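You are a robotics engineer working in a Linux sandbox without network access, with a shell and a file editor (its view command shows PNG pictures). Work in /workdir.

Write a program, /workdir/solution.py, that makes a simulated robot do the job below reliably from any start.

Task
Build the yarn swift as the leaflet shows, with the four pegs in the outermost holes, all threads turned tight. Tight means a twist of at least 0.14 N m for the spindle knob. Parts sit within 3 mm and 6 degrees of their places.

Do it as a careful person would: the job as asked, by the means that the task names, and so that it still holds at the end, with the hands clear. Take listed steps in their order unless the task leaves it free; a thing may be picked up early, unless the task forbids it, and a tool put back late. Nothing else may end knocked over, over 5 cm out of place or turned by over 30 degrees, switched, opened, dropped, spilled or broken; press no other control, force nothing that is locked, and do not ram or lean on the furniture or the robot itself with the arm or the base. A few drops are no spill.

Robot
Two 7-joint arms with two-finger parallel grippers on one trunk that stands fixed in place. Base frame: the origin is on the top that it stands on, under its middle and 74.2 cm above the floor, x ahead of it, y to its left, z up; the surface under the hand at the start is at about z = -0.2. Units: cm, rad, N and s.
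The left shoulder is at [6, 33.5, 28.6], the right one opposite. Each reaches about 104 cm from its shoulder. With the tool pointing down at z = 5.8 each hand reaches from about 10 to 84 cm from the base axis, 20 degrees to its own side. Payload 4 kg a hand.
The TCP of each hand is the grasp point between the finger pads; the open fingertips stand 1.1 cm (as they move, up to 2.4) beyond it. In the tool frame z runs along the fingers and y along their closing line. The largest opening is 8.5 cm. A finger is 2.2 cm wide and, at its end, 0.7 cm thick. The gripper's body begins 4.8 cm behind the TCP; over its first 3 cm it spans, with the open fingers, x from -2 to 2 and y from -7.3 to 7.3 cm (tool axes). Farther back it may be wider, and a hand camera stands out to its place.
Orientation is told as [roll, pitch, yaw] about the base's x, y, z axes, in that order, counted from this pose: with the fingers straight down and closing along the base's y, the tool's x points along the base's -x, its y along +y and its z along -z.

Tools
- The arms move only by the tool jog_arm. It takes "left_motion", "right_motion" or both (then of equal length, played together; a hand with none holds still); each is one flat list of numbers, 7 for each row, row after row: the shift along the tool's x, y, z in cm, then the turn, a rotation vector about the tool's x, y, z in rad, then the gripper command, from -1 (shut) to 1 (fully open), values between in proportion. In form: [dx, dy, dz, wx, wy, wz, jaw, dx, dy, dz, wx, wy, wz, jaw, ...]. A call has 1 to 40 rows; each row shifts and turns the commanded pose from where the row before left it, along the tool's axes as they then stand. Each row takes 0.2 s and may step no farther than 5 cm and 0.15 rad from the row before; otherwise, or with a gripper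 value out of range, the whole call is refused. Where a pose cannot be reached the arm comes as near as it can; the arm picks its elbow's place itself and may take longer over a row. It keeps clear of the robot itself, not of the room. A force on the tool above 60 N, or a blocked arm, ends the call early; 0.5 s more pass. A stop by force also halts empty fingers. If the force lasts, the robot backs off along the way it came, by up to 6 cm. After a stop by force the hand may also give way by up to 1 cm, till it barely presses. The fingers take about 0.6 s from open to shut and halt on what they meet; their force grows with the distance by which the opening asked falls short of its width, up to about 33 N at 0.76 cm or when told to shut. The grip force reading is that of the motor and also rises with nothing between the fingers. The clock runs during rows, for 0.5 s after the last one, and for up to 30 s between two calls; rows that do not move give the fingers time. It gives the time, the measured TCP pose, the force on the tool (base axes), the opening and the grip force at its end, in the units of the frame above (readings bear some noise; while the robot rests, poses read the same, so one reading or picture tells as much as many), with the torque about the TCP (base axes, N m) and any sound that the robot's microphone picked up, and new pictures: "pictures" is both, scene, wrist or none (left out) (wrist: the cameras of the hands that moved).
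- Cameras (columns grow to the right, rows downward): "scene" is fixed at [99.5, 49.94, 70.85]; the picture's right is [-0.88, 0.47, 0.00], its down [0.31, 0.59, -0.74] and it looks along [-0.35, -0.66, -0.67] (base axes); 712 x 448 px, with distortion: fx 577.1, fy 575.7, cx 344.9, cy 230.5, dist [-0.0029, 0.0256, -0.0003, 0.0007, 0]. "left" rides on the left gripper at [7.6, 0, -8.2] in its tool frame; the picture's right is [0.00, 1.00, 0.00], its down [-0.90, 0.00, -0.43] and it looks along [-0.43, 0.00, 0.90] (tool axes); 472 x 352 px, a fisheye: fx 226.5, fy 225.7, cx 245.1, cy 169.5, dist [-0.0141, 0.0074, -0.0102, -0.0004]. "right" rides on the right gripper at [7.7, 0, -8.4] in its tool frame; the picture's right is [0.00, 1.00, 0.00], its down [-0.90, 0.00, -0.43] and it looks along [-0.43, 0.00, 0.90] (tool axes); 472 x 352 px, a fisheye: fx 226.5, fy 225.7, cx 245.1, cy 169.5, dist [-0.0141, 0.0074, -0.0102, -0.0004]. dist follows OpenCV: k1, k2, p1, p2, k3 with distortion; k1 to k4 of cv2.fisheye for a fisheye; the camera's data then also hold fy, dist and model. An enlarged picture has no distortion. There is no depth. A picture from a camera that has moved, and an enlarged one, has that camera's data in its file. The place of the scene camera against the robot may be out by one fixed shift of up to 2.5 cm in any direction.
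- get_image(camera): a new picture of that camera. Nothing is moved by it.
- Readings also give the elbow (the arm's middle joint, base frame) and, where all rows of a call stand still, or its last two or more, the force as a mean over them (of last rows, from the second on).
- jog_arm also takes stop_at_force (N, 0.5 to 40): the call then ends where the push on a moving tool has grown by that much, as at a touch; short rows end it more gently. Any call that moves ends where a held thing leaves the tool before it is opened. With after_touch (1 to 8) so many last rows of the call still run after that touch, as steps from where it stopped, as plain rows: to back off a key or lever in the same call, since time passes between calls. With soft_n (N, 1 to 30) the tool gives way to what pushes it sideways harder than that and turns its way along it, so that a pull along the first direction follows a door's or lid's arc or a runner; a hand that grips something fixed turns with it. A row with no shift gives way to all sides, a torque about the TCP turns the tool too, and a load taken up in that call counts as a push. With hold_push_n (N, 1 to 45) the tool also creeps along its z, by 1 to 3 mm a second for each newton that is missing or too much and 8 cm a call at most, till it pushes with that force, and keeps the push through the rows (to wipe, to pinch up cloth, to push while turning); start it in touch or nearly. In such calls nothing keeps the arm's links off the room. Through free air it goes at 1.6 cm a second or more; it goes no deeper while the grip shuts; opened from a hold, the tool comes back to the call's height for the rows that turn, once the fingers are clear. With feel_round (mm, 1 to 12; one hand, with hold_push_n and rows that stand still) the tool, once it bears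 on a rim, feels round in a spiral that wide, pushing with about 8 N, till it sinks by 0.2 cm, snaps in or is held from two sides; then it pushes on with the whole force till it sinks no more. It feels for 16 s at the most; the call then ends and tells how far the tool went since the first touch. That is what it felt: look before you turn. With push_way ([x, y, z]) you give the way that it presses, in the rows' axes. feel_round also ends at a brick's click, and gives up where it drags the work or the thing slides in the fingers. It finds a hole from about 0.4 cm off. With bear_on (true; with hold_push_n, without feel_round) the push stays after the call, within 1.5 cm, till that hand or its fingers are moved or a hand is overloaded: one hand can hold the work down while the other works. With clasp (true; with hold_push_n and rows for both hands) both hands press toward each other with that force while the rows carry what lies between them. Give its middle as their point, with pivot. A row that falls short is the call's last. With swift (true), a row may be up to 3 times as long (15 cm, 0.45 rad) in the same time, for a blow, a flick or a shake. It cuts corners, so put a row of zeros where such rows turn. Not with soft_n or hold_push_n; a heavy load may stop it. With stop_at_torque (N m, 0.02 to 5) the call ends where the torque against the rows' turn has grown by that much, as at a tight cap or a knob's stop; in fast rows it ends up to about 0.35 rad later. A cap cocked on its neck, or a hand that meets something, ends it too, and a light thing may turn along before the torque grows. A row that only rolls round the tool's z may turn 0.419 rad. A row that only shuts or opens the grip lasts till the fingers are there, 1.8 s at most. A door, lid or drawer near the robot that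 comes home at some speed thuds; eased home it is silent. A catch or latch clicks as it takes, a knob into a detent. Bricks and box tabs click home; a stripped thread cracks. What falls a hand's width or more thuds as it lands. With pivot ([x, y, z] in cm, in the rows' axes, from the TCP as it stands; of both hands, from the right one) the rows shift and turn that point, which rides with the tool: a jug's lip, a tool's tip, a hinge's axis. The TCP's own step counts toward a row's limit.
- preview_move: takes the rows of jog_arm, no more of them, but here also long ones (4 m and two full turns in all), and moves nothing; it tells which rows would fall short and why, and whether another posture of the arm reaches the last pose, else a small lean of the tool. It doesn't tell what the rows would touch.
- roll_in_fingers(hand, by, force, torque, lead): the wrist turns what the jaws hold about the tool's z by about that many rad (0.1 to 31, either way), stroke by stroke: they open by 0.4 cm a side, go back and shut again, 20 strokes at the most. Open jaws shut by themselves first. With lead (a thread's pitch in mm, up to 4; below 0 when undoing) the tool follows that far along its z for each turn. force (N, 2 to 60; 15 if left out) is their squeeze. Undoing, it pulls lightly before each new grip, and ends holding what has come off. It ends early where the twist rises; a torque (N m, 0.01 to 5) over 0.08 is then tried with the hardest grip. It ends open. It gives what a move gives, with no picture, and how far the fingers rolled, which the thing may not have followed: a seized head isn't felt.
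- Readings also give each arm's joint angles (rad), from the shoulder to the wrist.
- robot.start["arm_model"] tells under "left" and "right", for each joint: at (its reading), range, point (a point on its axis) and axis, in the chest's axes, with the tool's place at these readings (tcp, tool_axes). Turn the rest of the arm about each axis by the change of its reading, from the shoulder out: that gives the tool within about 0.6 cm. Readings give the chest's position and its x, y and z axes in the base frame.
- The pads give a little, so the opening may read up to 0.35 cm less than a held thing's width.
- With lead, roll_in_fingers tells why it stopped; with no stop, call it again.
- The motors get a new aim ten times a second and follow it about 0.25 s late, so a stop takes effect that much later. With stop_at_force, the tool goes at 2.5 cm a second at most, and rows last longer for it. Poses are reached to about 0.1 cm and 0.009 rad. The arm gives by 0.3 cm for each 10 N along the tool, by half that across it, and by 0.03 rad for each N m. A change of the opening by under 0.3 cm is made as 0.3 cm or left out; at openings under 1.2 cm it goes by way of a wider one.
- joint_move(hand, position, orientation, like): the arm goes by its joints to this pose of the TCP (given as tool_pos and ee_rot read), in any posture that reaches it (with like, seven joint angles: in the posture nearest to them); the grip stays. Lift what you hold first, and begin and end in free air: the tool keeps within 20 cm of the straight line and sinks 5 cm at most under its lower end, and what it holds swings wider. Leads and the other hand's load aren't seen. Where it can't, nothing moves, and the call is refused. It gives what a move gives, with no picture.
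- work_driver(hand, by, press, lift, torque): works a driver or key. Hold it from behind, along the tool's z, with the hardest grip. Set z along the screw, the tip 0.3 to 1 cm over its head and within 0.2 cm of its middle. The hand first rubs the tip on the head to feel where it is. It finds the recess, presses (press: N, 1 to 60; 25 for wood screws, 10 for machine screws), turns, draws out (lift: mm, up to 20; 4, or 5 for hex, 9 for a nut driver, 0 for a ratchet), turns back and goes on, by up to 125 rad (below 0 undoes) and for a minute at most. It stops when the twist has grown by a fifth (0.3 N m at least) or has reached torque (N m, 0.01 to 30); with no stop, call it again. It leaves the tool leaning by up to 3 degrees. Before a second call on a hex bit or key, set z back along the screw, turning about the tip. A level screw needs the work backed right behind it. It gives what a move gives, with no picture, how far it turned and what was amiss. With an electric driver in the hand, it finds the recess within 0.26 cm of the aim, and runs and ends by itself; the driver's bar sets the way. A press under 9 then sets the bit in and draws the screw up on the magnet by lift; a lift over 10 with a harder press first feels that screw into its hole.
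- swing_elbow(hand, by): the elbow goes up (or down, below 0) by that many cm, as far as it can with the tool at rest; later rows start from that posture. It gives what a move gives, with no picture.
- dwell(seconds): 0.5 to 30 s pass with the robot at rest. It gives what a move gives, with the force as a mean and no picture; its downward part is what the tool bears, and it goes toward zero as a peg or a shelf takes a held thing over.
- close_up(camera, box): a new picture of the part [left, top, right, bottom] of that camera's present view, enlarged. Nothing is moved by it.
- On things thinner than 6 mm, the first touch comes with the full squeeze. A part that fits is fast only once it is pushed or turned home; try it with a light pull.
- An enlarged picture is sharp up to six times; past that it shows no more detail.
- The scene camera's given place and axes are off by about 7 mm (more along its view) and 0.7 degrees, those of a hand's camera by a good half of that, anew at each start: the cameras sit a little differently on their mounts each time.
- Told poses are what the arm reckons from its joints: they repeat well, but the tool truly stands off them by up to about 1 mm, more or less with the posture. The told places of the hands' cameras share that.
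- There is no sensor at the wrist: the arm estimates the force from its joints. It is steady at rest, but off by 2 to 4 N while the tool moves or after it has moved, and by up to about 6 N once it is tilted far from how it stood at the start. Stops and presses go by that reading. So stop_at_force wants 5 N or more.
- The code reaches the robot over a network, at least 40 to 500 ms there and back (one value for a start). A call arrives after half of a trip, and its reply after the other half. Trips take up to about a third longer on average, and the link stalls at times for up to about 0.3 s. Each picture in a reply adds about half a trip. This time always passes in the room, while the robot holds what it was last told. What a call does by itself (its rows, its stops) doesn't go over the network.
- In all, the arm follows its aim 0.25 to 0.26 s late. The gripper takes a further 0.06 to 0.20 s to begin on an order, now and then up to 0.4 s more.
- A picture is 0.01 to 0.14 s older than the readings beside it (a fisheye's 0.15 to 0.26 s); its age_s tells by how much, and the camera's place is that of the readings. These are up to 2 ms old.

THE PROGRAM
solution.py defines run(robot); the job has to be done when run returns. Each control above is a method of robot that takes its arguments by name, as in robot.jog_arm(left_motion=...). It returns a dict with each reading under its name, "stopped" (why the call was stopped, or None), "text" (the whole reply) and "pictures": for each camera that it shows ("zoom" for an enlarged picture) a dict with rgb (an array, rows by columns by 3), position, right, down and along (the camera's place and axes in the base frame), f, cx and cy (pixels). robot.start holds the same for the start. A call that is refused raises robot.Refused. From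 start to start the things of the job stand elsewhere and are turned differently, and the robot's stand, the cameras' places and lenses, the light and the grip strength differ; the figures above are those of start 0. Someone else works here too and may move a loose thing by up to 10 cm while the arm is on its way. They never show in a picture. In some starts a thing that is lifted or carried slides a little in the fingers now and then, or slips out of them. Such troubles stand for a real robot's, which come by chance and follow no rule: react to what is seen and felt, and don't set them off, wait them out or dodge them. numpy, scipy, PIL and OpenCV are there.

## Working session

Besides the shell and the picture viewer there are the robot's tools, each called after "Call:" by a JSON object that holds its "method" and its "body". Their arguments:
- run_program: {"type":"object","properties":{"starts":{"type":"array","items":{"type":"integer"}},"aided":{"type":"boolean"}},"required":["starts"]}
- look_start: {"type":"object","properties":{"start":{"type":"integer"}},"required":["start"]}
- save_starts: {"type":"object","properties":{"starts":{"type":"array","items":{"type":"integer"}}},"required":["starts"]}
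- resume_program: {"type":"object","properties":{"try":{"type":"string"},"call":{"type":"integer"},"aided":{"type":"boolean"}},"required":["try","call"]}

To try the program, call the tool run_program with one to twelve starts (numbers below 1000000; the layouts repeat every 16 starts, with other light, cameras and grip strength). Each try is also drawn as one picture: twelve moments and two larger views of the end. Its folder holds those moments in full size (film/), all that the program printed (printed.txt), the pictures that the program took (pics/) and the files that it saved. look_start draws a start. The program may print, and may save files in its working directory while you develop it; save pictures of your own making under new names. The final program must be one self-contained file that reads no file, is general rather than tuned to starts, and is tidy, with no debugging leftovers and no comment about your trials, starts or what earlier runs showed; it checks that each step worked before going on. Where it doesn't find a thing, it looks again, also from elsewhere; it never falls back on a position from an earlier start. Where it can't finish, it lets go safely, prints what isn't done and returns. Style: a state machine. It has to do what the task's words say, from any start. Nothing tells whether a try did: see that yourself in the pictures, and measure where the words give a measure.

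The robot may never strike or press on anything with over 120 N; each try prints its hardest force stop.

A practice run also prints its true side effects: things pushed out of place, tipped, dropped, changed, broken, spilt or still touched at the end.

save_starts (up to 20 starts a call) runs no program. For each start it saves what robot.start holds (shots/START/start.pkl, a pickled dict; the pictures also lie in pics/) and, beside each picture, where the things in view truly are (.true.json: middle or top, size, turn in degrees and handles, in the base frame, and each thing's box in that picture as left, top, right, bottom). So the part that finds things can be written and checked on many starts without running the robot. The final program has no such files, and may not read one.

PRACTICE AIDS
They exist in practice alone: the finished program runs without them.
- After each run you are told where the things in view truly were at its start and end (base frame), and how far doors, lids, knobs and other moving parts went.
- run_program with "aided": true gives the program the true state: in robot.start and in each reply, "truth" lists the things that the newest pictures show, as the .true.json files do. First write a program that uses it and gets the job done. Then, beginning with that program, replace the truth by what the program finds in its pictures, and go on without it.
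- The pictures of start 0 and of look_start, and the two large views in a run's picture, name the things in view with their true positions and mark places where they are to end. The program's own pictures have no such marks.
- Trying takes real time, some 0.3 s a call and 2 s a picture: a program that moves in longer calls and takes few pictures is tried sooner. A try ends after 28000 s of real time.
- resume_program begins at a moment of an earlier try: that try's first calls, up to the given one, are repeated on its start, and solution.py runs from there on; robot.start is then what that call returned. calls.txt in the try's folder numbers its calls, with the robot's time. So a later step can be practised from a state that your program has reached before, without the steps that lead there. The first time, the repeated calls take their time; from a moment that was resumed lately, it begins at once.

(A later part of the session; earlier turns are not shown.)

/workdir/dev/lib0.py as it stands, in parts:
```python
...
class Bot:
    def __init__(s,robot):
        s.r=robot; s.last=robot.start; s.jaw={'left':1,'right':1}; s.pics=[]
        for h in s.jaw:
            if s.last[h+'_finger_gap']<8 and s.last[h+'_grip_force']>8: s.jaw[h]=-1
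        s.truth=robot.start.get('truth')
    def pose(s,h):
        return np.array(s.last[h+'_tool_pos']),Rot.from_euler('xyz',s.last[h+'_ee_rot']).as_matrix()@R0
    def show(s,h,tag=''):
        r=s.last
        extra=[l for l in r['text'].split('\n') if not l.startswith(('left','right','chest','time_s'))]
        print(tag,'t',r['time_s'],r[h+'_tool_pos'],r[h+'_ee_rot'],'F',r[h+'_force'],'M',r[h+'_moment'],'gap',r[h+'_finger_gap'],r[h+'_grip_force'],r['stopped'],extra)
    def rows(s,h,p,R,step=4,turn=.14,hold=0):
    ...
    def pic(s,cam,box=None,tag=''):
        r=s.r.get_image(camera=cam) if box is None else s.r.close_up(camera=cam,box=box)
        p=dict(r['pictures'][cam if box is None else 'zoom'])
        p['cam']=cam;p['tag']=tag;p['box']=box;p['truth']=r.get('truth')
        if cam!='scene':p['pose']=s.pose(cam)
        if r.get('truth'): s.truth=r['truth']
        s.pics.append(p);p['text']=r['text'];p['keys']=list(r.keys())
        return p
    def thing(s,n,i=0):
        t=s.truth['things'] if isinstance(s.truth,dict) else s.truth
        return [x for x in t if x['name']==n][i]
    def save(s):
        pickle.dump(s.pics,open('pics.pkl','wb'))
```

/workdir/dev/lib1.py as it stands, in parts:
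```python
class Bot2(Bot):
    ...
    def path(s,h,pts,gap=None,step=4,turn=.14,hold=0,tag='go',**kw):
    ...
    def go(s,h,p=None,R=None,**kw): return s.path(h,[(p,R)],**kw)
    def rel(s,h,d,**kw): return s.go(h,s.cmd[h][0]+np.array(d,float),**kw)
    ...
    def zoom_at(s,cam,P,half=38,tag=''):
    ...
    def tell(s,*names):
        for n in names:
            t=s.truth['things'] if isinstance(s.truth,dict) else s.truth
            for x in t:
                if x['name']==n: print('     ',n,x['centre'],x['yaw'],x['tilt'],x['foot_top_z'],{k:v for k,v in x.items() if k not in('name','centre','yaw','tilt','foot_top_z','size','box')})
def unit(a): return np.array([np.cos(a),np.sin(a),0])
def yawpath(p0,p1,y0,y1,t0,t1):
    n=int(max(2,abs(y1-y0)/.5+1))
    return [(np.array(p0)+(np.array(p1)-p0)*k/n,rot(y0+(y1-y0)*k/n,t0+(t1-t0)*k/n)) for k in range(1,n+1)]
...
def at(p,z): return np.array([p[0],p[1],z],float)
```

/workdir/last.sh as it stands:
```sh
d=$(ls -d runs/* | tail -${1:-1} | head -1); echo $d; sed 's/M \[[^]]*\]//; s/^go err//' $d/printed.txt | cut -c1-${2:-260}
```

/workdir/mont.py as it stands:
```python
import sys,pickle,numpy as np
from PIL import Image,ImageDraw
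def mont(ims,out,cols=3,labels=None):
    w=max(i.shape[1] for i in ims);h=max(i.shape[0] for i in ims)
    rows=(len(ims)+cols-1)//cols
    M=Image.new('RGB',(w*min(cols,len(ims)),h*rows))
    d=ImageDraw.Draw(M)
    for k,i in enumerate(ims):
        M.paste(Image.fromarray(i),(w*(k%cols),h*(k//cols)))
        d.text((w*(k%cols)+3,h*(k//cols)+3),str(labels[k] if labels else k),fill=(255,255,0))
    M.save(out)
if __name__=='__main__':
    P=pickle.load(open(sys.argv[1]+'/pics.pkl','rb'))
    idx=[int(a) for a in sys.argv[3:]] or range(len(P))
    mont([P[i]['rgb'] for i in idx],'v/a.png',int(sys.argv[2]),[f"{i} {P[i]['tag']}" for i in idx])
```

Call:
{"method": "run_program", "body": {"starts": [14], "aided": true}}

```text
start 14: the program ran to its end; ended at 190 s after 127 calls; force stops 0; side effects: wj swift knob is still touched; picture: runs/007_start14/film.png
truly, at the start (base frame, cm): cross foot middle [68.0, -36.4, 1.6], turned 90.0 degrees; spacer bush middle [63.5, -27.3, 2.0], turned 80.0 degrees; dark swift arm middle [53.4, -31.1, 1.6], turned 90.0 degrees; pale swift arm middle [46.4, -31.1, 1.6], turned 90.0 degrees; nylon collar middle [61.3, -14.1, 1.2], turned -64.0 degrees; yarn peg middle [67.9, 22.7, 6.4], turned 90.0 degrees; yarn peg middle [61.3, 22.7, 6.4], turned 90.0 degrees; yarn peg middle [54.7, 22.8, 6.4], turned 90.0 degrees; yarn peg middle [48.1, 22.8, 6.4], turned 90.0 degrees; spindle knob middle [73.2, -27.7, 1.7], turned 34.0 degrees; yarn swift leaflet middle [27.7, -31.4, 13.6], turned 93.0 degrees; swift base middle [57.9, 1.8, 5.0], turned 90.0 degrees; yarn swift project board middle [57.8, -12.3, 1.2], turned 90.0 degrees; duster middle [40.5, 43.7, 1.3], its own corners [[46.2, 41.6, 1.0],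 [45.7, 49.8, -0.2], [32.4, 37.2, -0.2], [37.6, 30.0, 0.0]], 32% lying open
truly, at the end (base frame, cm): cross foot middle [67.4, -37.2, 1.6], turned 92.0 degrees; spacer bush middle [57.4, 1.8, 3.0], turned 82.0 degrees; dark swift arm middle [57.4, 1.7, 5.2], turned 134.0 degrees; pale swift arm middle [46.2, -31.5, 1.6], turned 91.0 degrees; nylon collar middle [57.4, 1.7, 5.7], turned -68.0 degrees; yarn peg middle [67.9, 22.7, 6.4], turned 90.0 degrees; yarn peg middle [61.3, 22.7, 6.4], turned 90.0 degrees; yarn peg middle [54.7, 22.8, 6.4], turned 90.0 degrees; yarn peg middle [48.1, 22.8, 6.4], turned 90.0 degrees; spindle knob middle [57.4, 1.8, 10.1], turned 34.0 degrees; swift base middle [57.4, 1.8, 5.0], turned 90.0 degrees; yarn swift project board middle [57.8, -12.3, 1.2], turned 90.0 degrees; duster middle [40.5, 43.7, 1.3], its own corners [[46.2, 41.6, 1.0], [45.7, 49.8, -0.2], [32.4, 37.2, -0.2], [37.6, 30.0, 0.0]], 32% lying open; yarn swift leaflet middle [27.7, -31.4, 13.6], turned 93.0 degrees
7.6, 1.8, 5.0] 89.0 0 [0.7, 9.4] {}
go err [0.02 0.07 0.01] [ 2.  1. -0.] t 161.2 [57.62, 1.87, 9.41] [-0.001, 0.002, -1.571] F [0.2, -0.1, 1.3] M [0.09, -0.11, 0.05] gap 2.79 35.0 None []
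      nylon collar [57.5, 1.8, 7.3] -64.0 0 [6.8, 7.8] {}
      swift base [57.6, 1.8, 5.0] 89.0 0 [0.7, 9.4] {}
go err [-0.03  0.03  0.11] [ 2. -0. -0.] t 163.5 [57.57, 1.83, 9.51] [0.0, 0.002, -1.571] F [-0.8, 0.0, 1.5] M [0.03, -0.13, -0.03] gap 5.0 0.0 None []
go err [0.   0.01 0.09] [ 3. -0. -0.] t 165.2 [57.6, 1.81, 16.09] [0.0, 0.003, -1.571] F [1.0, 0.2, 0.5] M [-0.03, 0.21, -0.02] gap 5.0 0.0 None []
      nylon collar [57.6, 1.8, 5.7] -68.0 0 [5.2, 6.1] {}
      swift base [57.6, 1.8, 5.0] 89.0 0 [0.7, 9.4] {}
===== spindle knob
go err [-0.02  0.15  0.07] [ 2. -0. -0.] t 169.9 [73.18, -27.55, 16.07] [0.0, 0.002, -1.571] F [0.0, 0.7, 0.0] M [-0.29, 0.06, 0.13] gap 5.47 0.2 None []
go err [0.09 0.18 0.21] [-0. -2. -0.] t 171.4 [73.29, -27.52, 6.91] [0.002, 0.0, -1.571] F [0.7, -0.2, 1.1] M [0.0, 0.17, 0.01] gap 5.47 0.1 None []
go err [0.03 0.11 0.1 ] [ 2. -0. -0.] t 174.6 [73.23, -27.59, 3.6] [0.0, 0.002, -1.571] F [-0.9, -0.3, 1.7] M [0.12, -0.19, 0.19] gap 5.47 0.1 None []
go err [0.02 0.1  0.08] [ 2. -0. -0.] t 176.8 [73.22, -27.6, 3.58] [0.0, 0.002, -1.571] F [-1.0, 0.0, 1.6] M [0.06, -0.1, 0.22] gap 3.2 34.2 None []
go err [0.01 0.12 0.07] [ 2. -0. -0.] t 179.4 [73.21, -27.58, 15.27] [0.0, 0.002, -1.571] F [1.2, 1.2, -0.8] M [-0.19, 0.13, -0.06] gap 3.2 34.9 None []
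go err [-0.02  0.01 -0.03] [ 0.  0. -2.] t 183.9 [57.58, 1.81, 14.17] [0.0, 0.0, -1.573] F [-0.3, -1.5, -0.6] M [0.1, -0.19, 0.08] gap 3.2 34.9 None []
      spindle knob [57.4, 1.7, 12.3] 34.0 0 [11.2, 13.3] {}
      swift base [57.6, 1.8, 5.0] 89.0 0 [0.7, 9.4] {}
go err [-0.05  0.08 -0.11] [ 2.  2. -0.] t 186.1 [57.55, 1.88, 12.39] [-0.002, 0.002, -1.571] F [-0.8, 1.1, -0.2] M [-0.08, -0.06, 0.01] gap 3.2 34.4 None []
go err [-0.06  0.13  0.73] [ 2. -0. -0.] t 189.1 [57.54, 1.93, 11.93] [0.0, 0.002, -1.571] F [0.4, 0.1, 1.9] M [0.11, 0.13, 0.08] gap 3.2 34.4 stopped in row 5 (right hand): the force on the tool changed by as much as was asked; the commanded pose now lies on the row's line, as far along as the tool got ["stopped in row 5 (right hand): the force on the tool changed by as much as was asked; the commanded pose now lies on the row's line, as far along as the tool got"]
      spindle knob [57.4, 1.8, 10.1] 34.0 0 [9.1, 11.1] {}
      swift base [57.4, 1.8, 5.0] 90.0 0 [0.7, 9.4] {}
```

```bash
cd /workdir; ./last.sh | sed -E 's/^ \[[^]]*\] \[[^]]*\]//; s/None \[\]//' 
```

```text
runs/007_start14
 t 3.4 [40.04, 33.97, 16.04] [0.004, -0.604, -0.501] F [-0.1, -1.1, 0.0]  gap 8.53 0.1 
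===== cross foot
 t 7.3 [68.02, -40.72, 16.01] [-0.002, 0.351, -1.567] F [-3.3, 0.4, 0.8]  gap 5.51 0.1 
 t 8.7 [67.98, -40.68, 6.71] [-0.002, 0.351, -1.567] F [-1.4, 0.6, 2.0]  gap 5.51 0.0 
 t 12.0 [67.98, -40.75, 3.5] [-0.002, 0.351, -1.567] F [-2.5, 0.8, 1.6]  gap 5.51 0.0 
 t 13.9 [67.98, -40.74, 3.54] [-0.004, 0.351, -1.567] F [-2.2, 0.5, 2.4]  gap 3.4 34.2 
 t 16.6 [67.93, -40.68, 15.28] [-0.002, 0.349, -1.567] F [-0.8, 0.9, 0.6]  gap 0.0 27.9 stopped in row 6 (right hand): the held thing left the tool; the commanded pose is now the measured one ['stopped in row 6 (right hand): t
 t 22.3 [53.65, 1.87, 14.25] [0.002, 0.352, -3.138] F [0.9, -1.1, 1.1]  gap 0.0 27.8 
      cross foot [67.6, -37.2, 1.6] 88.0 0 [0.7, 2.6] {}
      swift base [57.9, 1.8, 5.0] 90.0 0 [0.7, 9.4] {}
 t 24.9 [53.68, 1.82, 11.66] [0.002, 0.352, -3.14] F [-1.0, 0.2, 2.7]  gap 0.0 28.4 
 t 28.3 [53.63, 1.78, 10.41] [0.002, 0.351, -3.138] F [1.3, 0.9, 1.2]  gap 0.0 28.8 
      cross foot [67.6, -37.2, 1.6] 88.0 0 [0.7, 2.6] {}
      swift base [57.9, 1.8, 5.0] 90.0 0 [0.7, 9.4] {}
 t 33.3 [53.72, 1.79, 3.36] [0.002, 0.352, -3.138] F [0.5, 0.0, -0.6]  gap 0.0 28.4 
      cross foot [67.6, -37.2, 1.6] 88.0 0 [0.7, 2.6] {}
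      swift base [57.9, 1.8, 5.0] 90.0 0 [0.7, 9.4] {}
 t 36.1 [53.75, 1.78, 3.34] [0.002, 0.352, -3.14] F [-1.3, 0.3, 1.4]  gap 5.03 0.0 
 t 38.4 [53.71, 1.74, 16.08] [0.002, 0.352, -3.14] F [-0.1, -0.2, -0.7]  gap 5.03 0.0 
      cross foot [67.6, -37.2, 1.6] 88.0 0 [0.7, 2.6] {}
      swift base [57.9, 1.8, 5.0] 90.0 0 [0.7, 9.4] {}
===== spacer bush
 t 42.9 [63.63, -27.41, 16.07] [0.0, 0.002, -1.573] F [-2.4, 0.4, 1.0]  gap 5.51 0.1 
 t 44.4 [63.64, -27.33, 6.77] [0.0, 0.002, -1.574] F [-1.1, 2.2, 1.8]  gap 5.51 0.0 
 t 47.9 [63.66, -27.31, 4.58] [0.005, 0.002, -1.574] F [-0.4, -0.4, 2.0]  gap 5.51 0.2 stopped in row 3 (right hand): the force on the tool changed by as much as was asked; the commanded pose now lies on the row's line, as far
 t 49.3 [63.79, -27.32, 4.94] [0.007, -0.002, -1.576] F [-1.4, 1.4, 6.5]  gap 2.96 34.8 
 t 51.9 [63.42, -27.27, 15.49] [0.002, 0.0, -1.574] F [-1.4, -1.4, -1.4]  gap 2.96 34.9 
 t 56.0 [57.88, 1.81, 14.35] [0.0, -0.003, -1.567] F [-2.2, -0.2, 0.7]  gap 2.96 34.5 
      spacer bush [57.7, 1.8, 11.5] 81.0 1 [10.1, 12.8] {}
      swift base [57.9, 1.8, 5.0] 90.0 0 [0.7, 9.4] {}
 t 58.2 [57.88, 1.84, 12.74] [0.0, -0.001, -1.565] F [-0.5, 0.6, 1.4]  gap 2.96 35.1 
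 t 61.5 [57.79, 1.86, 11.41] [0.0, -0.001, -1.565] F [-1.9, 0.6, 1.3]  gap 2.96 34.4 
      spacer bush [57.7, 1.8, 8.5] 82.0 0 [7.1, 9.8] {}
      swift base [57.8, 1.8, 5.1] 90.0 1 [0.7, 9.4] {}
 t 66.2 [57.79, 1.89, 5.87] [0.0, -0.001, -1.565] F [0.7, -1.5, 2.5]  gap 2.96 34.9 stopped in row 16 (right hand): the force on the tool changed by as much as was asked; the commanded pose now lies on the row's line, as far a
      spacer bush [57.7, 1.9, 3.0] 82.0 0 [1.6, 4.3] {}
      swift base [57.7, 1.8, 5.0] 90.0 0 [0.7, 9.4] {}
 t 68.8 [57.79, 1.9, 5.87] [0.0, -0.001, -1.565] F [0.6, -1.2, 1.7]  gap 5.03 0.0 
 t 70.9 [57.9, 1.77, 16.04] [0.0, 0.0, -1.566] F [0.4, 0.8, 0.4]  gap 5.03 0.0 
      spacer bush [57.7, 1.9, 3.0] 82.0 0 [1.6, 4.3] {}
      swift base [57.7, 1.8, 5.0] 90.0 0 [0.7, 9.4] {}
===== dark swift arm
 t 75.6 [53.32, -35.41, 16.08] [-0.005, 0.347, -1.578] F [1.0, 0.2, -1.6]  gap 5.58 0.2 
 t 77.8 [53.29, -35.49, 6.83] [-0.005, 0.347, -1.576] F [-1.5, -0.5, 1.4]  gap 5.58 0.0 
 t 81.0 [53.25, -35.48, 3.7] [-0.007, 0.347, -1.578] F [-2.2, 1.0, 1.1]  gap 5.58 0.0 
 t 83.0 [53.29, -35.5, 3.74] [-0.005, 0.347, -1.578] F [-2.4, 0.7, 1.5]  gap 3.4 34.6 
 t 86.4 [53.31, -35.5, 15.36] [-0.005, 0.345, -1.576] F [-1.8, -0.3, -2.2]  gap 3.4 34.9 
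 t 91.6 [60.76, -1.36, 14.4] [-0.002, 0.347, -0.792] F [-0.6, 0.2, -0.1]  gap 3.4 34.9 
      dark swift arm [57.6, 1.8, 12.3] 134.0 0 [11.3, 13.3] {}
      swift base [57.7, 1.8, 5.0] 90.0 0 [0.7, 9.4] {}
 t 93.8 [60.77, -1.37, 12.63] [-0.002, 0.349, -0.792] F [0.4, 0.8, 1.1]  gap 3.4 34.8 
 t 97.2 [60.77, -1.37, 11.36] [-0.002, 0.349, -0.792] F [-0.3, 0.0, 0.0]  gap 3.4 34.1 
      dark swift arm [57.7, 1.8, 9.3] 134.0 0 [8.3, 10.3] {}
      swift base [57.7, 1.8, 5.0] 90.0 0 [0.7, 9.4] {}
 t 100.4 [60.76, -1.36, 7.89] [-0.002, 0.349, -0.792] F [-0.9, -0.3, 0.6]  gap 3.4 34.7 
      dark swift arm [57.7, 1.8, 5.8] 134.0 0 [4.8, 6.8] {}
      swift base [57.6, 1.8, 5.0] 90.0 0 [0.7, 9.4] {}
 t 102.9 [60.76, -1.35, 7.91] [-0.002, 0.349, -0.792] F [0.5, -0.4, 3.1]  gap 5.03 0.1 
 t 105.6 [60.71, -1.34, 15.98] [-0.002, 0.349, -0.792] F [1.3, -0.1, 1.2]  gap 5.03 0.0 
      dark swift arm [57.7, 1.9, 5.2] 134.0 0 [4.3, 6.2] {}
      swift base [57.6, 1.8, 5.0] 89.0 0 [0.7, 9.4] {}
===== pale swift arm
 t 110.4 [46.34, -35.35, 16.07] [-0.007, 0.349, -1.576] F [1.4, 1.0, 1.3]  gap 5.51 0.1 
 t 112.6 [46.22, -35.37, 6.76] [-0.007, 0.349, -1.576] F [-0.3, 2.6, 1.8]  gap 5.51 0.0 
 t 115.7 [46.19, -35.4, 3.66] [-0.007, 0.351, -1.576] F [-0.6, 0.7, 2.0]  gap 5.51 0.1 
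 t 117.9 [46.22, -35.42, 3.71] [-0.005, 0.349, -1.576] F [-2.1, 0.9, 1.9]  gap 3.4 34.8 
 t 120.4 [46.25, -35.48, 14.45] [0.0, 0.347, -1.576] F [-0.5, -0.5, -1.0]  gap 0.0 24.9 stopped in row 6 (right hand): the held thing left the tool; the commanded pose is now the measured one ['stopped in row 6 (right hand): t
 t 124.8 [54.55, -1.16, 14.21] [0.0, 0.347, -2.37] F [0.2, -1.1, 1.1]  gap 0.0 28.0 
      pale swift arm [46.2, -31.5, 1.6] 91.0 0 [0.7, 2.6] {}
      swift base [57.6, 1.8, 5.0] 89.0 0 [0.7, 9.4] {}
 t 127.4 [54.5, -1.15, 11.63] [0.0, 0.349, -2.368] F [-0.7, 0.7, 1.3]  gap 0.0 27.4 
 t 130.8 [54.51, -1.14, 10.37] [0.0, 0.349, -2.368] F [2.4, 1.4, 2.5]  gap 0.0 27.5 
      pale swift arm [46.2, -31.5, 1.6] 91.0 0 [0.7, 2.6] {}
      swift base [57.6, 1.8, 5.0] 89.0 0 [0.7, 9.4] {}
 t 133.6 [54.51, -1.18, 7.81] [0.0, 0.349, -2.368] F [0.6, 1.5, 1.0]  gap 0.0 27.8 
      pale swift arm [46.2, -31.5, 1.6] 91.0 0 [0.7, 2.6] {}
      swift base [57.6, 1.8, 5.0] 89.0 0 [0.7, 9.4] {}
 t 136.1 [54.49, -1.19, 7.84] [0.0, 0.349, -2.368] F [-1.0, 0.1, -1.1]  gap 4.96 0.1 
 t 137.9 [54.54, -1.15, 16.05] [0.0, 0.349, -2.37] F [-1.4, -1.9, 0.2]  gap 4.96 0.0 
      pale swift arm [46.2, -31.5, 1.6] 91.0 0 [0.7, 2.6] {}
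      swift base [57.6, 1.8, 5.0] 89.0 0 [0.7, 9.4] {}
===== nylon collar
 t 141.7 [61.32, -14.06, 16.03] [-0.001, 0.002, -1.569] F [-0.4, 1.0, 0.5]  gap 5.58 0.1 
 t 143.1 [61.32, -14.02, 6.77] [-0.001, 0.002, -1.571] F [-0.2, 1.5, 1.4]  gap 5.58 0.1 
 t 146.4 [61.34, -14.07, 3.4] [0.0, 0.002, -1.571] F [-0.7, 0.6, 1.6]  gap 5.58 0.1 
 t 147.9 [61.35, -14.06, 3.38] [0.0, 0.002, -1.571] F [-0.7, 0.9, 1.6]  gap 2.79 34.9 
 t 150.6 [61.29, -14.1, 15.15] [-0.001, 0.002, -1.571] F [1.7, 1.2, -0.5]  gap 2.79 34.8 
 t 153.4 [57.64, 1.87, 14.07] [0.0, 0.0, -1.571] F [0.3, 0.2, -0.2]  gap 2.79 35.0 
      nylon collar [57.5, 1.7, 11.9] -64.0 0 [11.4, 12.3] {}
      swift base [57.6, 1.8, 5.0] 89.0 0 [0.7, 9.4] {}
 t 155.6 [57.63, 1.86, 12.37] [-0.001, 0.002, -1.571] F [1.1, 0.2, 0.6]  gap 2.79 34.6 
 t 159.0 [57.65, 1.84, 11.02] [0.0, 0.002, -1.571] F [-0.7, 1.2, 2.1]  gap 2.79 34.8 
      nylon collar [57.5, 1.8, 8.8] -64.0 0 [8.4, 9.3] {}
      swift base [57.6, 1.8, 5.0] 89.0 0 [0.7, 9.4] {}
 t 161.2 [57.62, 1.87, 9.41] [-0.001, 0.002, -1.571] F [0.2, -0.1, 1.3]  gap 2.79 35.0 
      nylon collar [57.5, 1.8, 7.3] -64.0 0 [6.8, 7.8] {}
      swift base [57.6, 1.8, 5.0] 89.0 0 [0.7, 9.4] {}
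 t 163.5 [57.57, 1.83, 9.51] [0.0, 0.002, -1.571] F [-0.8, 0.0, 1.5]  gap 5.0 0.0 
 t 165.2 [57.6, 1.81, 16.09] [0.0, 0.003, -1.571] F [1.0, 0.2, 0.5]  gap 5.0 0.0 
      nylon collar [57.6, 1.8, 5.7] -68.0 0 [5.2, 6.1] {}
      swift base [57.6, 1.8, 5.0] 89.0 0 [0.7, 9.4] {}
===== spindle knob
 t 169.9 [73.18, -27.55, 16.07] [0.0, 0.002, -1.571] F [0.0, 0.7, 0.0]  gap 5.47 0.2 
 t 171.4 [73.29, -27.52, 6.91] [0.002, 0.0, -1.571] F [0.7, -0.2, 1.1]  gap 5.47 0.1 
 t 174.6 [73.23, -27.59, 3.6] [0.0, 0.002, -1.571] F [-0.9, -0.3, 1.7]  gap 5.47 0.1 
 t 176.8 [73.22, -27.6, 3.58] [0.0, 0.002, -1.571] F [-1.0, 0.0, 1.6]  gap 3.2 34.2 
 t 179.4 [73.21, -27.58, 15.27] [0.0, 0.002, -1.571] F [1.2, 1.2, -0.8]  gap 3.2 34.9 
 t 183.9 [57.58, 1.81, 14.17] [0.0, 0.0, -1.573] F [-0.3, -1.5, -0.6]  gap 3.2 34.9 
      spindle knob [57.4, 1.7, 12.3] 34.0 0 [11.2, 13.3] {}
      swift base [57.6, 1.8, 5.0] 89.0 0 [0.7, 9.4] {}
 t 186.1 [57.55, 1.88, 12.39] [-0.002, 0.002, -1.571] F [-0.8, 1.1, -0.2]  gap 3.2 34.4 
 t 189.1 [57.54, 1.93, 11.93] [0.0, 0.002, -1.571] F [0.4, 0.1, 1.9]  gap 3.2 34.4 stopped in row 5 (right hand): the force on the tool changed by as much as was asked; the commanded pose now lies on the row's line, as far alo
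      spindle knob [57.4, 1.8, 10.1] 34.0 0 [9.1, 11.1] {}
      swift base [57.4, 1.8, 5.0] 90.0 0 [0.7, 9.4] {}
```

```bash
cd /workdir; grep -n "left the tool" runs/007_start14/printed.txt | cut -c150-; python3 -c "
import pickle
P=pickle.load(open('runs/007_start14/pics.pkl','rb'))
print([(i,p['tag'],p['cam'][0]) for i,p in enumerate(P)])"; python3 mont.py runs/007_start14 4 1 2 3 12 13 14 15 18 27 29 30 31
```

```text
.9 stopped in row 6 (right hand): the held thing left the tool; the commanded pose is now the measured one ['stopped in row 6 (right hand): the held thing left the tool; the commanded pose is now the measured one']
.9 stopped in row 6 (right hand): the held thing left the tool; the commanded pose is now the measured one ['stopped in row 6 (right hand): the held thing left the tool; the commanded pose is now the measured one']
[(0, '', 'l'), (1, 'pre', 'r'), (2, 'pre', 'r'), (3, 'gripped', 'r'), (4, '', 'l'), (5, 'above', 'r'), (6, 'above', 'r'), (7, '', 'l'), (8, 'seated', 'r'), (9, '', 'l'), (10, 'after', 'r'), (11, 'tip', 'r'), (12, 'pre', 'r'), (13, 'pre', 'r'), (14, 'gripped', 'r'), (15, '', 'l'), (16, 'above', 'r'), (17, 'above', 'r'), (18, '', 'l'), (19, 'seated', 'r'), (20, '', 'l'), (21, 'after', 'r'), (22, 'tip', 'r'), (23, 'pre', 'r'), (24, 'pre', 'r'), (25, 'gripped', 'r'), (26, '', 'l'), (27, 'above', 'r'), (28, 'above', 'r'), (29, '', 'l'), (30, 'seated', 'r'), (31, '', 'l'), (32, 'after', 'r'), (33, 'tip', 'r'), (34, 'pre', 'r'), (35, 'pre', 'r'), (36, 'gripped', 'r'), (37, '', 'l'), (38, 'above', 'r'), (39, 'above', 'r'), (40, '', 'l'), (41, 'seated', 'r'), (42, '', 'l'), (43, 'after', 'r'), (44, 'tip', 'r'), (45, 'pre', 'r'), (46, 'pre', 'r'), (47, 'gripped', 'r'), (48, '', 'l'), (49, 'above', 'r'), (50, 'above', 'r'), (51, '', 'l'),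 (52, 'seated', 'r'), (53, '', 'l'), (54, 'after', 'r'), (55, 'tip', 'r'), (56, 'pre', 'r'), (57, 'pre', 'r'), (58, 'gripped', 'r'), (59, '', 'l'), (60, 'above', 'r'), (61, 'above', 'r'), (62, '', 'l')]
```

View /workdir/v/a.png

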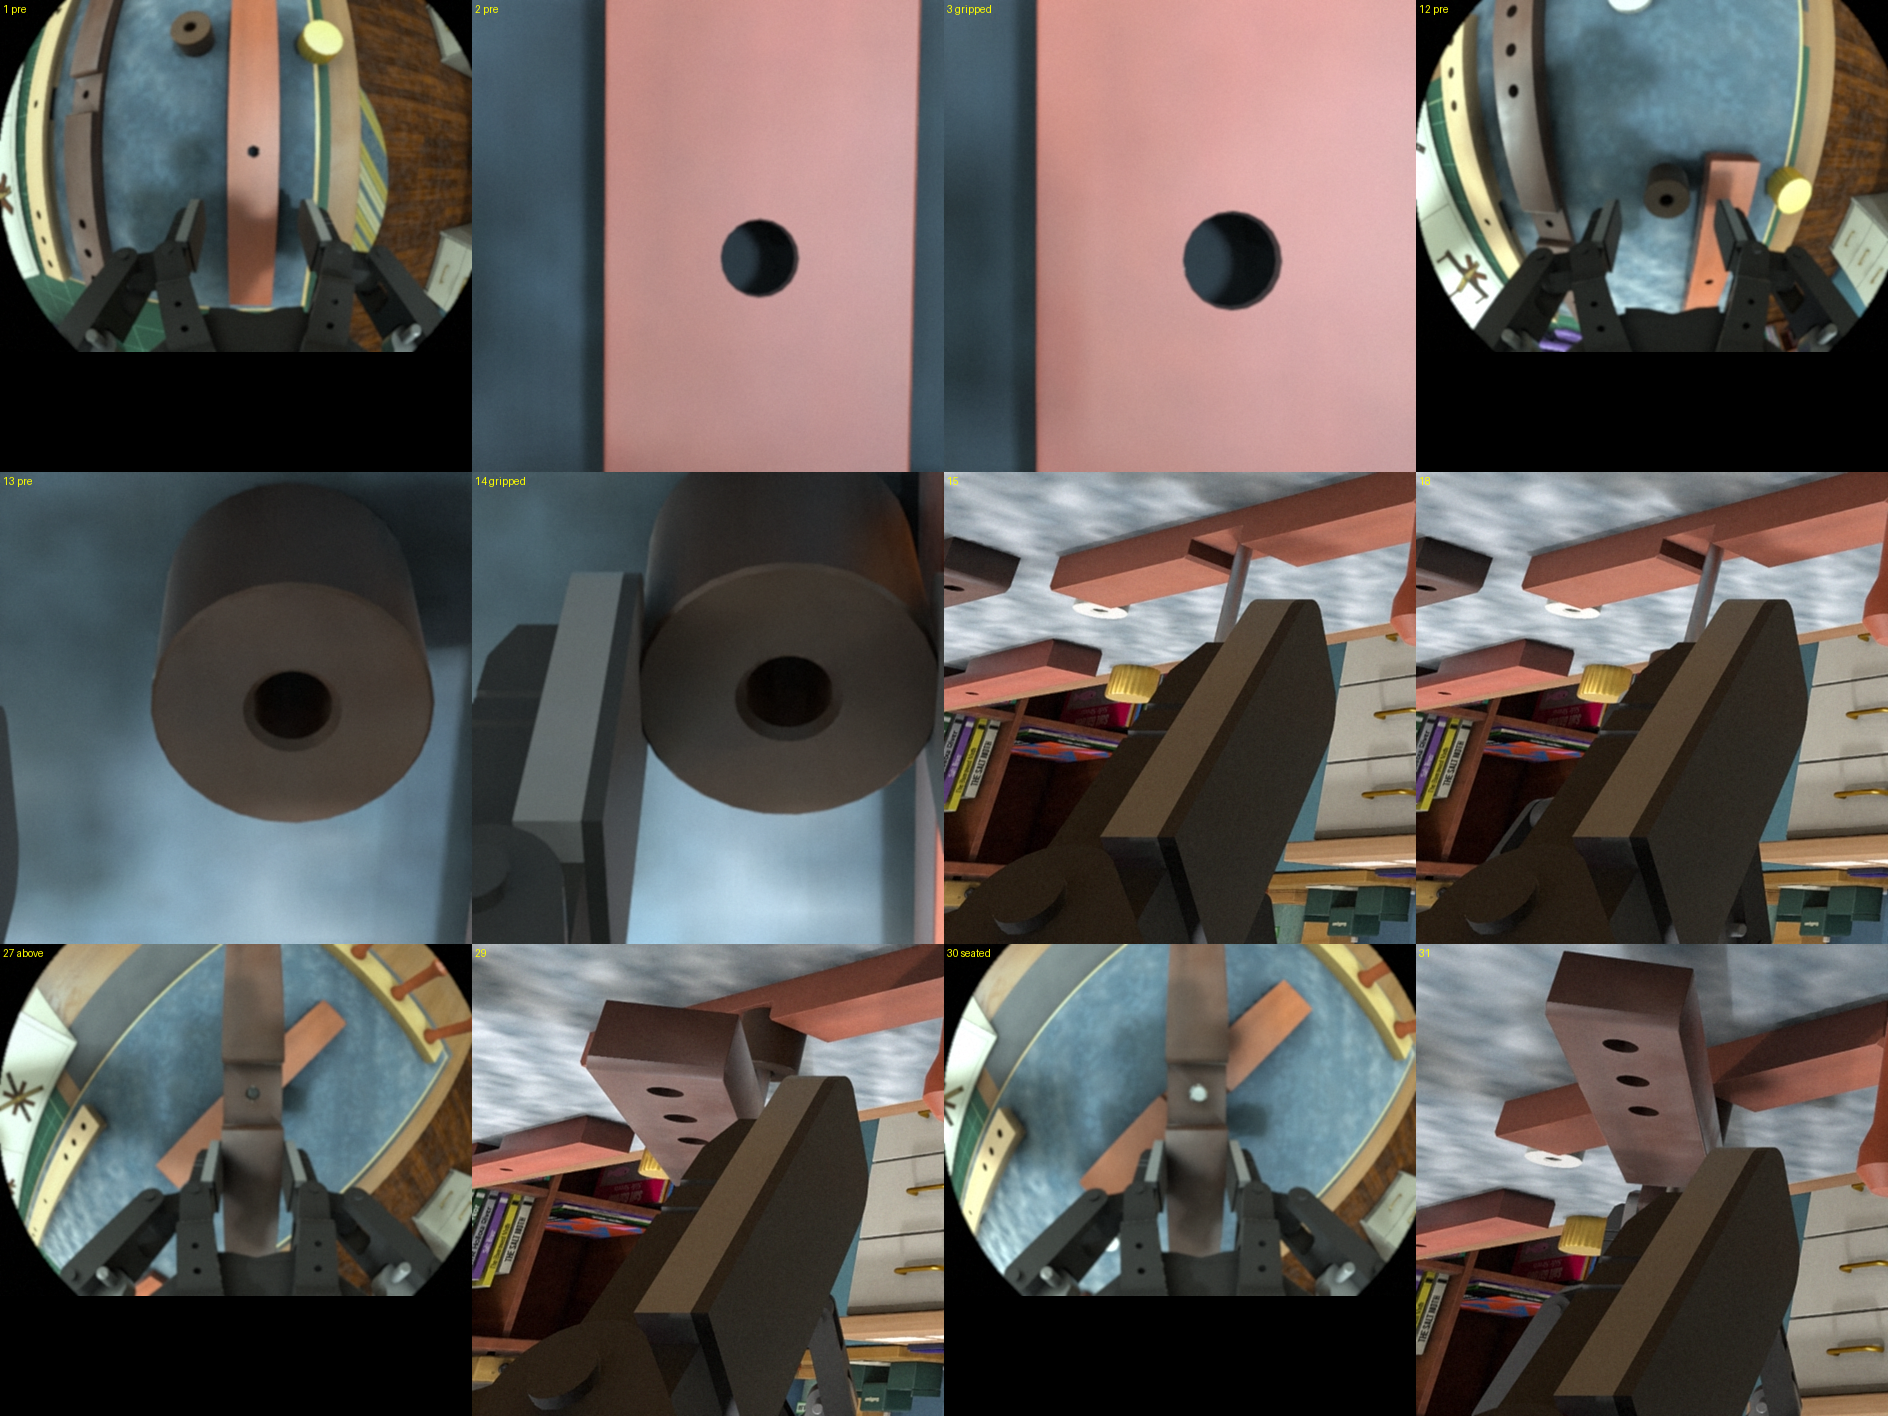

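```bash
cd /workdir; cat > dev/e3.py <<'E'
def run(robot):
  b=Bot2(robot); h='right'
  try:
    T={n:b.thing(n) for n in ('cross foot','spacer bush','dark swift arm','pale swift arm','nylon collar','spindle knob','swift base')}
    b.rel('left',[-5,30,0])
    z0=T['swift base']['foot_top_z'][0]; top=T['swift base']['foot_top_z'][1]
    st={'y':0,'t':0}
    def travel(p,y,t,**kw):
        b.path(h,yawpath(b.cmd[h][0],p,st['y'],y,st['t'],t),**kw); st['y']=y; st['t']=t
    for name,dy,zb,off,tilt,zg in (('cross foot',90,0,4.3,.35,2.9),('spacer bush',0,1.9,0,0,3.1),('dark swift arm',45,4.5,4.3,.35,2.9),('pale swift arm',135,4.5,4.3,.35,2.9),('nylon collar',0,6.4,0,0,2.6),('spindle knob',0,7.35,0,0,2.8)):
      for k in range(4):
        print('=====',name)
        t=T[name]; c=np.array(t['centre']); a=np.radians(t['yaw']%180) if off else np.pi/2
        y=a-np.pi
        g=c+off*unit(y)
        travel(at(g,16),y,tilt,gap=5.5)
        b.go(h,at(g,z0+6))
        b.go(h,at(g,z0+zg),step=1,stop_at_force=8)
        b.go(h,gap=0)
        b.zoom_at(h,at(c,t['foot_top_z'][1]),tag='gripped')
        hole=b.cmd[h][1].T@(at(c,t['foot_top_z'][1])-b.cmd[h][0])
        H=lambda:b.cmd[h][0]+b.cmd[h][1]@hole
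        b.go(h,at(g,top+zg+2),step=1)
        if b.last['stopped']:
            b.pic(h); T[name]=b.thing(name); b.tell(name); continue
        t=T['swift base'];S,ba=np.array(t['centre']),np.radians(t['yaw'])
        y2={90:ba-1.5*np.pi,0:-np.pi/2,45:ba+np.pi/4-np.pi,135:ba+.75*np.pi-2*np.pi}[dy]
        g2=S+off*unit(y2)
        travel(at(g2,top+zg+1.5),y2,tilt,step=2,turn=.1)
        if b.last['stopped']:
            b.pic(h); T[name]=b.thing(name); b.tell(name); st['y']=b.last[h+'_ee_rot'][2]; continue
        b.pic(h,tag='over'); b.tell(name,'swift base')
        g2=g2+np.array(b.thing('swift base')['centre'])-b.thing(name)['centre']
        lo=top+zg-(0.95 if dy in(90,135) else 0)
        b.go(h,at(g2,lo+.3),step=.5)
        b.zoom_at(h,H(),tag='above')
        b.go(h,at(g2,z0+zb+zg-.6),step=.3,stop_at_force=5)
        b.pic(h,tag='seated'); b.tell(name,'swift base')
        if name=='spindle knob': break
        b.go(h,gap=5.0)
        b.go(h,at(g2,16),step=2)
        b.pic(h,tag='after'); T['swift base']=b.thing('swift base'); b.tell(name,'swift base'); b.zoom_at(h,at(S,top),tag='tip')
        break
  finally:
    b.save()
E
sed -i "s/r\['stopped'\],extra)/extra)/" dev/lib0.py
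cat > last.sh <<'E'
d=$(ls -d runs/* | tail -${1:-1} | head -1); echo $d; sed -E 's/^go err \[[^]]*\] \[[^]]*\]//; s/ \[\]$//; s/; the commanded pose[^"]*//' $d/printed.txt | cut -c1-${2:-400}
E
cat dev/lib0.py dev/lib1.py dev/e3.py > solution.py
```

```text
(no output)
```

Call:
{"method": "run_program", "body": {"starts": [14], "aided": true}}

```text
start 14: the program ran to its end; ended at 175 s after 101 calls; force stops 0; side effects: wj swift knob is still touched; picture: runs/008_start14/film.png
truly, at the start (base frame, cm): cross foot middle [68.0, -36.4, 1.6], turned 90.0 degrees; spacer bush middle [63.5, -27.3, 2.0], turned 80.0 degrees; dark swift arm middle [53.4, -31.1, 1.6], turned 90.0 degrees; pale swift arm middle [46.4, -31.1, 1.6], turned 90.0 degrees; nylon collar middle [61.3, -14.1, 1.2], turned -64.0 degrees; yarn peg middle [67.9, 22.7, 6.4], turned 90.0 degrees; yarn peg middle [61.3, 22.7, 6.4], turned 90.0 degrees; yarn peg middle [54.7, 22.8, 6.4], turned 90.0 degrees; yarn peg middle [48.1, 22.8, 6.4], turned 90.0 degrees; spindle knob middle [73.2, -27.7, 1.7], turned 34.0 degrees; yarn swift leaflet middle [27.7, -31.4, 13.6], turned 93.0 degrees; swift base middle [57.9, 1.8, 5.0], turned 90.0 degrees; yarn swift project board middle [57.8, -12.3, 1.2], turned 90.0 degrees; duster middle [40.5, 43.7, 1.3], its own corners [[46.2, 41.6, 1.0], [45.7, 49.8, -0.2], [32.4, 37.2, -0.2], [37.6, 30.0, 0.0]], 32% lying open
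truly, at the end (base frame, cm): cross foot middle [58.0, 1.7, 1.6], turned 0.0 degrees; spacer bush middle [58.0, 1.7, 3.9], turned 94.0 degrees; dark swift arm middle [58.0, 1.7, 6.2], turned 135.0 degrees; pale swift arm middle [58.0, 1.7, 6.1], turned 45.0 degrees; nylon collar middle [58.0, 1.7, 7.6], turned -63.0 degrees; yarn peg middle [67.9, 22.7, 6.4], turned 90.0 degrees; yarn peg middle [61.3, 22.7, 6.4], turned 90.0 degrees; yarn peg middle [54.7, 22.8, 6.4], turned 90.0 degrees; yarn peg middle [48.1, 22.8, 6.4], turned 90.0 degrees; spindle knob middle [57.9, 1.7, 10.1], turned 40.0 degrees; swift base middle [57.9, 1.7, 5.0], turned 90.0 degrees; yarn swift project board middle [57.8, -12.3, 1.2], turned 90.0 degrees; duster middle [40.5, 43.7, 1.3], its own corners [[46.2, 41.6, 1.0], [45.7, 49.8, -0.2], [32.4, 37.2, -0.2], [37.6, 30.0, 0.0]], 32% lying open; yarn swift leaflet middle [27.7, -31.4, 13.6], turned 93.0 degrees
] [-1.  0. -3.] t 145.1 [73.22, -27.7, 6.69] [0.0, -0.001, -1.574] F [1.2, 1.2, 1.9] M [-0.08, 0.17, 0.11] gap 5.47 0.0 []
go err [ 0.    0.01 -0.03] [-1.  2. -3.] t 147.2 [73.2, -27.69, 3.47] [-0.002, -0.001, -1.574] F [1.0, 2.9, 2.0] M [-0.39, 0.1, 0.16] gap 5.47 0.0 []
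go err [0.02 0.01 0.07] [-2. -0.  4.] t 149.2 [73.22, -27.69, 3.57] [0.0, -0.002, -1.567] F [-0.7, -0.3, 0.7] M [0.13, -0.15, 0.2] gap 3.2 34.6 []
go err [-0.01  0.11  0.1 ] [0. 0. 4.] t 152.8 [73.19, -27.59, 14.3] [0.0, 0.0, -1.567] F [1.2, -1.0, -1.6] M [0.0, 0.2, 0.04] gap 3.2 34.5 []
go err [  8.31 -15.92   0.29] [-2. -2.  4.] t 155.4 [66.31, -14.22, 13.99] [0.002, -0.002, -1.567] F [0.3, 0.5, 0.6] M [-0.13, -0.07, 0.07] gap 0.0 26.9 ['stopped in row 9 (right hand): the held thing left the tool; the commanded pose is now the measured one']
      spindle knob [67.6, -16.7, 1.7] 39.0 0 [0.7, 2.8] {}
===== spindle knob
go err [ 0.   -0.02  0.04] [ 0. -2.  4.] t 157.2 [67.6, -16.72, 16.04] [0.002, 0.0, -1.567] F [-1.8, 1.0, 0.5] M [-0.17, -0.31, -0.07] gap 5.58 0.1 []
go err [ 0.04  0.03 -0.05] [-1. -2.  2.] t 158.7 [67.64, -16.67, 6.65] [0.002, -0.001, -1.569] F [0.2, -1.0, 0.4] M [0.07, 0.04, 0.01] gap 5.58 0.1 []
go err [-0.04 -0.03 -0.02] [-2. -0.  4.] t 160.8 [67.56, -16.73, 3.48] [0.0, -0.002, -1.567] F [-0.5, -0.1, 1.8] M [-0.03, 0.01, 0.1] gap 5.58 0.0 []
go err [-0.03 -0.04  0.  ] [-2. -2.  4.] t 162.8 [67.57, -16.74, 3.5] [0.002, -0.002, -1.567] F [-0.8, -0.4, 1.6] M [-0.01, -0.04, 0.12] gap 3.16 35.4 []
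go err [-0.03 -0.02 -0.03] [-2. -2.  4.] t 166.4 [67.57, -16.72, 14.17] [0.002, -0.002, -1.567] F [-1.5, 0.4, -3.0] M [-0.17, -0.23, 0.11] gap 3.16 34.6 []
go err [ 0.04 -0.09 -0.01] [-2. -2. -0.] t 169.7 [58.04, 1.61, 13.69] [0.002, -0.002, -1.571] F [0.5, 0.1, 0.2] M [-0.09, 0.07, 0.14] gap 3.16 35.0 []
      spindle knob [57.9, 1.6, 11.9] 40.0 0 [10.9, 13.0] {}
      swift base [58.0, 1.7, 5.0] 90.0 0 [0.7, 9.4] {}
go err [ 0.03 -0.07 -0.08] [ 0.  0. -0.] t 171.7 [58.13, 1.73, 12.42] [0.0, 0.0, -1.571] F [-1.4, 0.1, -0.3] M [0.05, -0.05, 0.12] gap 3.16 34.5 []
go err [-0.05 -0.05  1.58] [ 0.  0. -0.] t 174.1 [58.05, 1.75, 11.83] [0.0, 0.0, -1.571] F [-0.2, 0.6, 1.9] M [-0.1, 0.14, -0.1] gap 3.16 34.4 ["stopped in row 5 (right hand): the force on the tool changed by as much as was asked; the commanded pose now lies on the row's line, as far along as the tool got"]
      spindle knob [57.9, 1.7, 10.1] 40.0 0 [9.1, 11.1] {}
      swift base [57.9, 1.7, 5.0] 90.0 0 [0.7, 9.4] {}
```

```bash
cd /workdir; ./last.sh | grep -E "^  |====|stopped|sound" | sed 's/M \[[^]]*\]//' | cut -c1-200; tail -3 runs/008*/calls.txt
```

```text
===== cross foot
      cross foot [57.6, 1.8, 11.7] 0.0 1 [10.7, 12.7] {}
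      swift base [57.9, 1.8, 5.0] 90.0 0 [0.7, 9.4] {}
 t 30.0 [53.94, 1.79, 3.62] [0.004, 0.351, -3.136] F [0.5, -0.6, 0.8]  gap 3.4 35.2 ["stopped in row 29 (right hand): the force on the tool changed by as much as was asked"]
      cross foot [58.0, 1.8, 1.7] 0.0 0 [0.7, 2.6] {}
      swift base [58.0, 1.7, 5.0] 90.0 0 [0.7, 9.4] {}
      cross foot [58.0, 1.8, 1.6] 0.0 0 [0.7, 2.6] {}
      swift base [58.0, 1.7, 5.0] 90.0 0 [0.7, 9.4] {}
===== spacer bush
      spacer bush [57.9, 1.5, 12.2] 81.0 0 [10.9, 13.6] {}
      swift base [58.0, 1.7, 5.0] 90.0 0 [0.7, 9.4] {}
 t 55.6 [58.14, 1.74, 12.34] [0.002, 0.003, -1.576] F [-2.1, 0.4, 0.3]  gap 2.96 34.6 ["stopped in row 3 (right hand): the force on the tool changed by as much as was asked"]
      spacer bush [58.0, 1.8, 10.6] 81.0 0 [9.3, 11.9] {}
      swift base [58.0, 1.7, 5.0] 90.0 0 [0.7, 9.4] {}
      spacer bush [58.1, 1.7, 3.9] 94.0 0 [2.6, 5.2] {}
      swift base [58.0, 1.7, 5.0] 90.0 0 [0.7, 9.4] {}
===== dark swift arm
      dark swift arm [57.9, 1.7, 11.7] 135.0 0 [10.7, 12.8] {}
      swift base [58.0, 1.7, 5.0] 90.0 0 [0.7, 9.4] {}
 t 83.1 [61.03, -1.32, 8.14] [0.0, 0.351, -0.784] F [-0.5, 1.6, 1.6]  gap 3.4 34.7 ["stopped in row 17 (right hand): the force on the tool changed by as much as was asked"]
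      dark swift arm [58.0, 1.7, 6.2] 135.0 0 [5.2, 7.2] {}
      swift base [58.0, 1.7, 5.0] 90.0 0 [0.7, 9.4] {}
      dark swift arm [58.0, 1.7, 6.2] 135.0 0 [5.2, 7.1] {}
      swift base [58.0, 1.7, 5.0] 90.0 0 [0.7, 9.4] {}
===== pale swift arm
      pale swift arm [57.9, 1.7, 11.6] 45.0 0 [10.6, 12.6] {}
      swift base [58.0, 1.7, 5.0] 90.0 0 [0.7, 9.4] {}
 t 111.2 [55.07, -1.34, 8.19] [0.002, 0.356, -2.353] F [0.8, 0.6, 1.2]  gap 3.4 34.9 ["stopped in row 14 (right hand): the force on the tool changed by as much as was asked"]
      pale swift arm [58.0, 1.7, 6.2] 45.0 0 [5.1, 7.3] {}
      swift base [58.0, 1.7, 5.0] 90.0 0 [0.7, 9.4] {}
      pale swift arm [58.0, 1.7, 6.1] 45.0 0 [5.2, 7.1] {}
      swift base [58.0, 1.7, 5.0] 90.0 0 [0.7, 9.4] {}
===== nylon collar
      nylon collar [57.9, 1.6, 11.3] -63.0 0 [10.8, 11.7] {}
      swift base [58.0, 1.7, 5.0] 90.0 0 [0.7, 9.4] {}
 t 136.2 [58.15, 1.77, 9.69] [-0.009, -0.005, -1.574] F [0.4, 0.5, 1.6]  gap 2.79 34.3 ["stopped in row 11 (right hand): the force on the tool changed by as much as was asked"]
      nylon collar [58.0, 1.7, 7.6] -63.0 0 [7.1, 8.0] {}
      swift base [58.0, 1.7, 5.0] 90.0 0 [0.7, 9.4] {}
      nylon collar [58.0, 1.7, 7.6] -63.0 0 [7.1, 8.0] {}
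      swift base [58.0, 1.7, 5.0] 90.0 0 [0.7, 9.4] {}
===== spindle knob
 t 155.4 [66.31, -14.22, 13.99] [0.002, -0.002, -1.567] F [0.3, 0.5, 0.6]  gap 0.0 26.9 ['stopped in row 9 (right hand): the held thing left the tool
      spindle knob [67.6, -16.7, 1.7] 39.0 0 [0.7, 2.8] {}
===== spindle knob
      spindle knob [57.9, 1.6, 11.9] 40.0 0 [10.9, 13.0] {}
      swift base [58.0, 1.7, 5.0] 90.0 0 [0.7, 9.4] {}
 t 174.1 [58.05, 1.75, 11.83] [0.0, 0.0, -1.571] F [-0.2, 0.6, 1.9]  gap 3.16 34.4 ["stopped in row 5 (right hand): the force on the tool changed by as much as was asked"]
      spindle knob [57.9, 1.7, 10.1] 40.0 0 [9.1, 11.1] {}
      swift base [57.9, 1.7, 5.0] 90.0 0 [0.7, 9.4] {}
99 172.1 s close_up
100 174.1 s jog_arm
101 174.5 s get_image
```

```bash
cd /workdir; cat > dev/e4.py <<'E'
def run(robot):
  b=Bot2(robot); h='right'
  try:
    N=('spindle knob','swift base','pale swift arm','nylon collar')
    for i in range(5):
        b.last=robot.roll_in_fingers(hand=h,by=(6.3,31,31,6,6)[i],force=15,torque=(0.2,.2,.2,.2,.3)[i],lead=1.25); b.show(h,'roll')
        b.pic(h); b.tell(*N)
    print(b.last.keys())
  finally:
    b.save()
E
sed -i 's/s.r=robot; s.last=robot.start;/s.r=robot; s.last=robot.start if "left_tool_pos" in robot.start else robot.dwell(seconds=.5);/' dev/lib0.py
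cat dev/lib0.py dev/lib1.py dev/e4.py > solution.py
```

```text
(no output)
```

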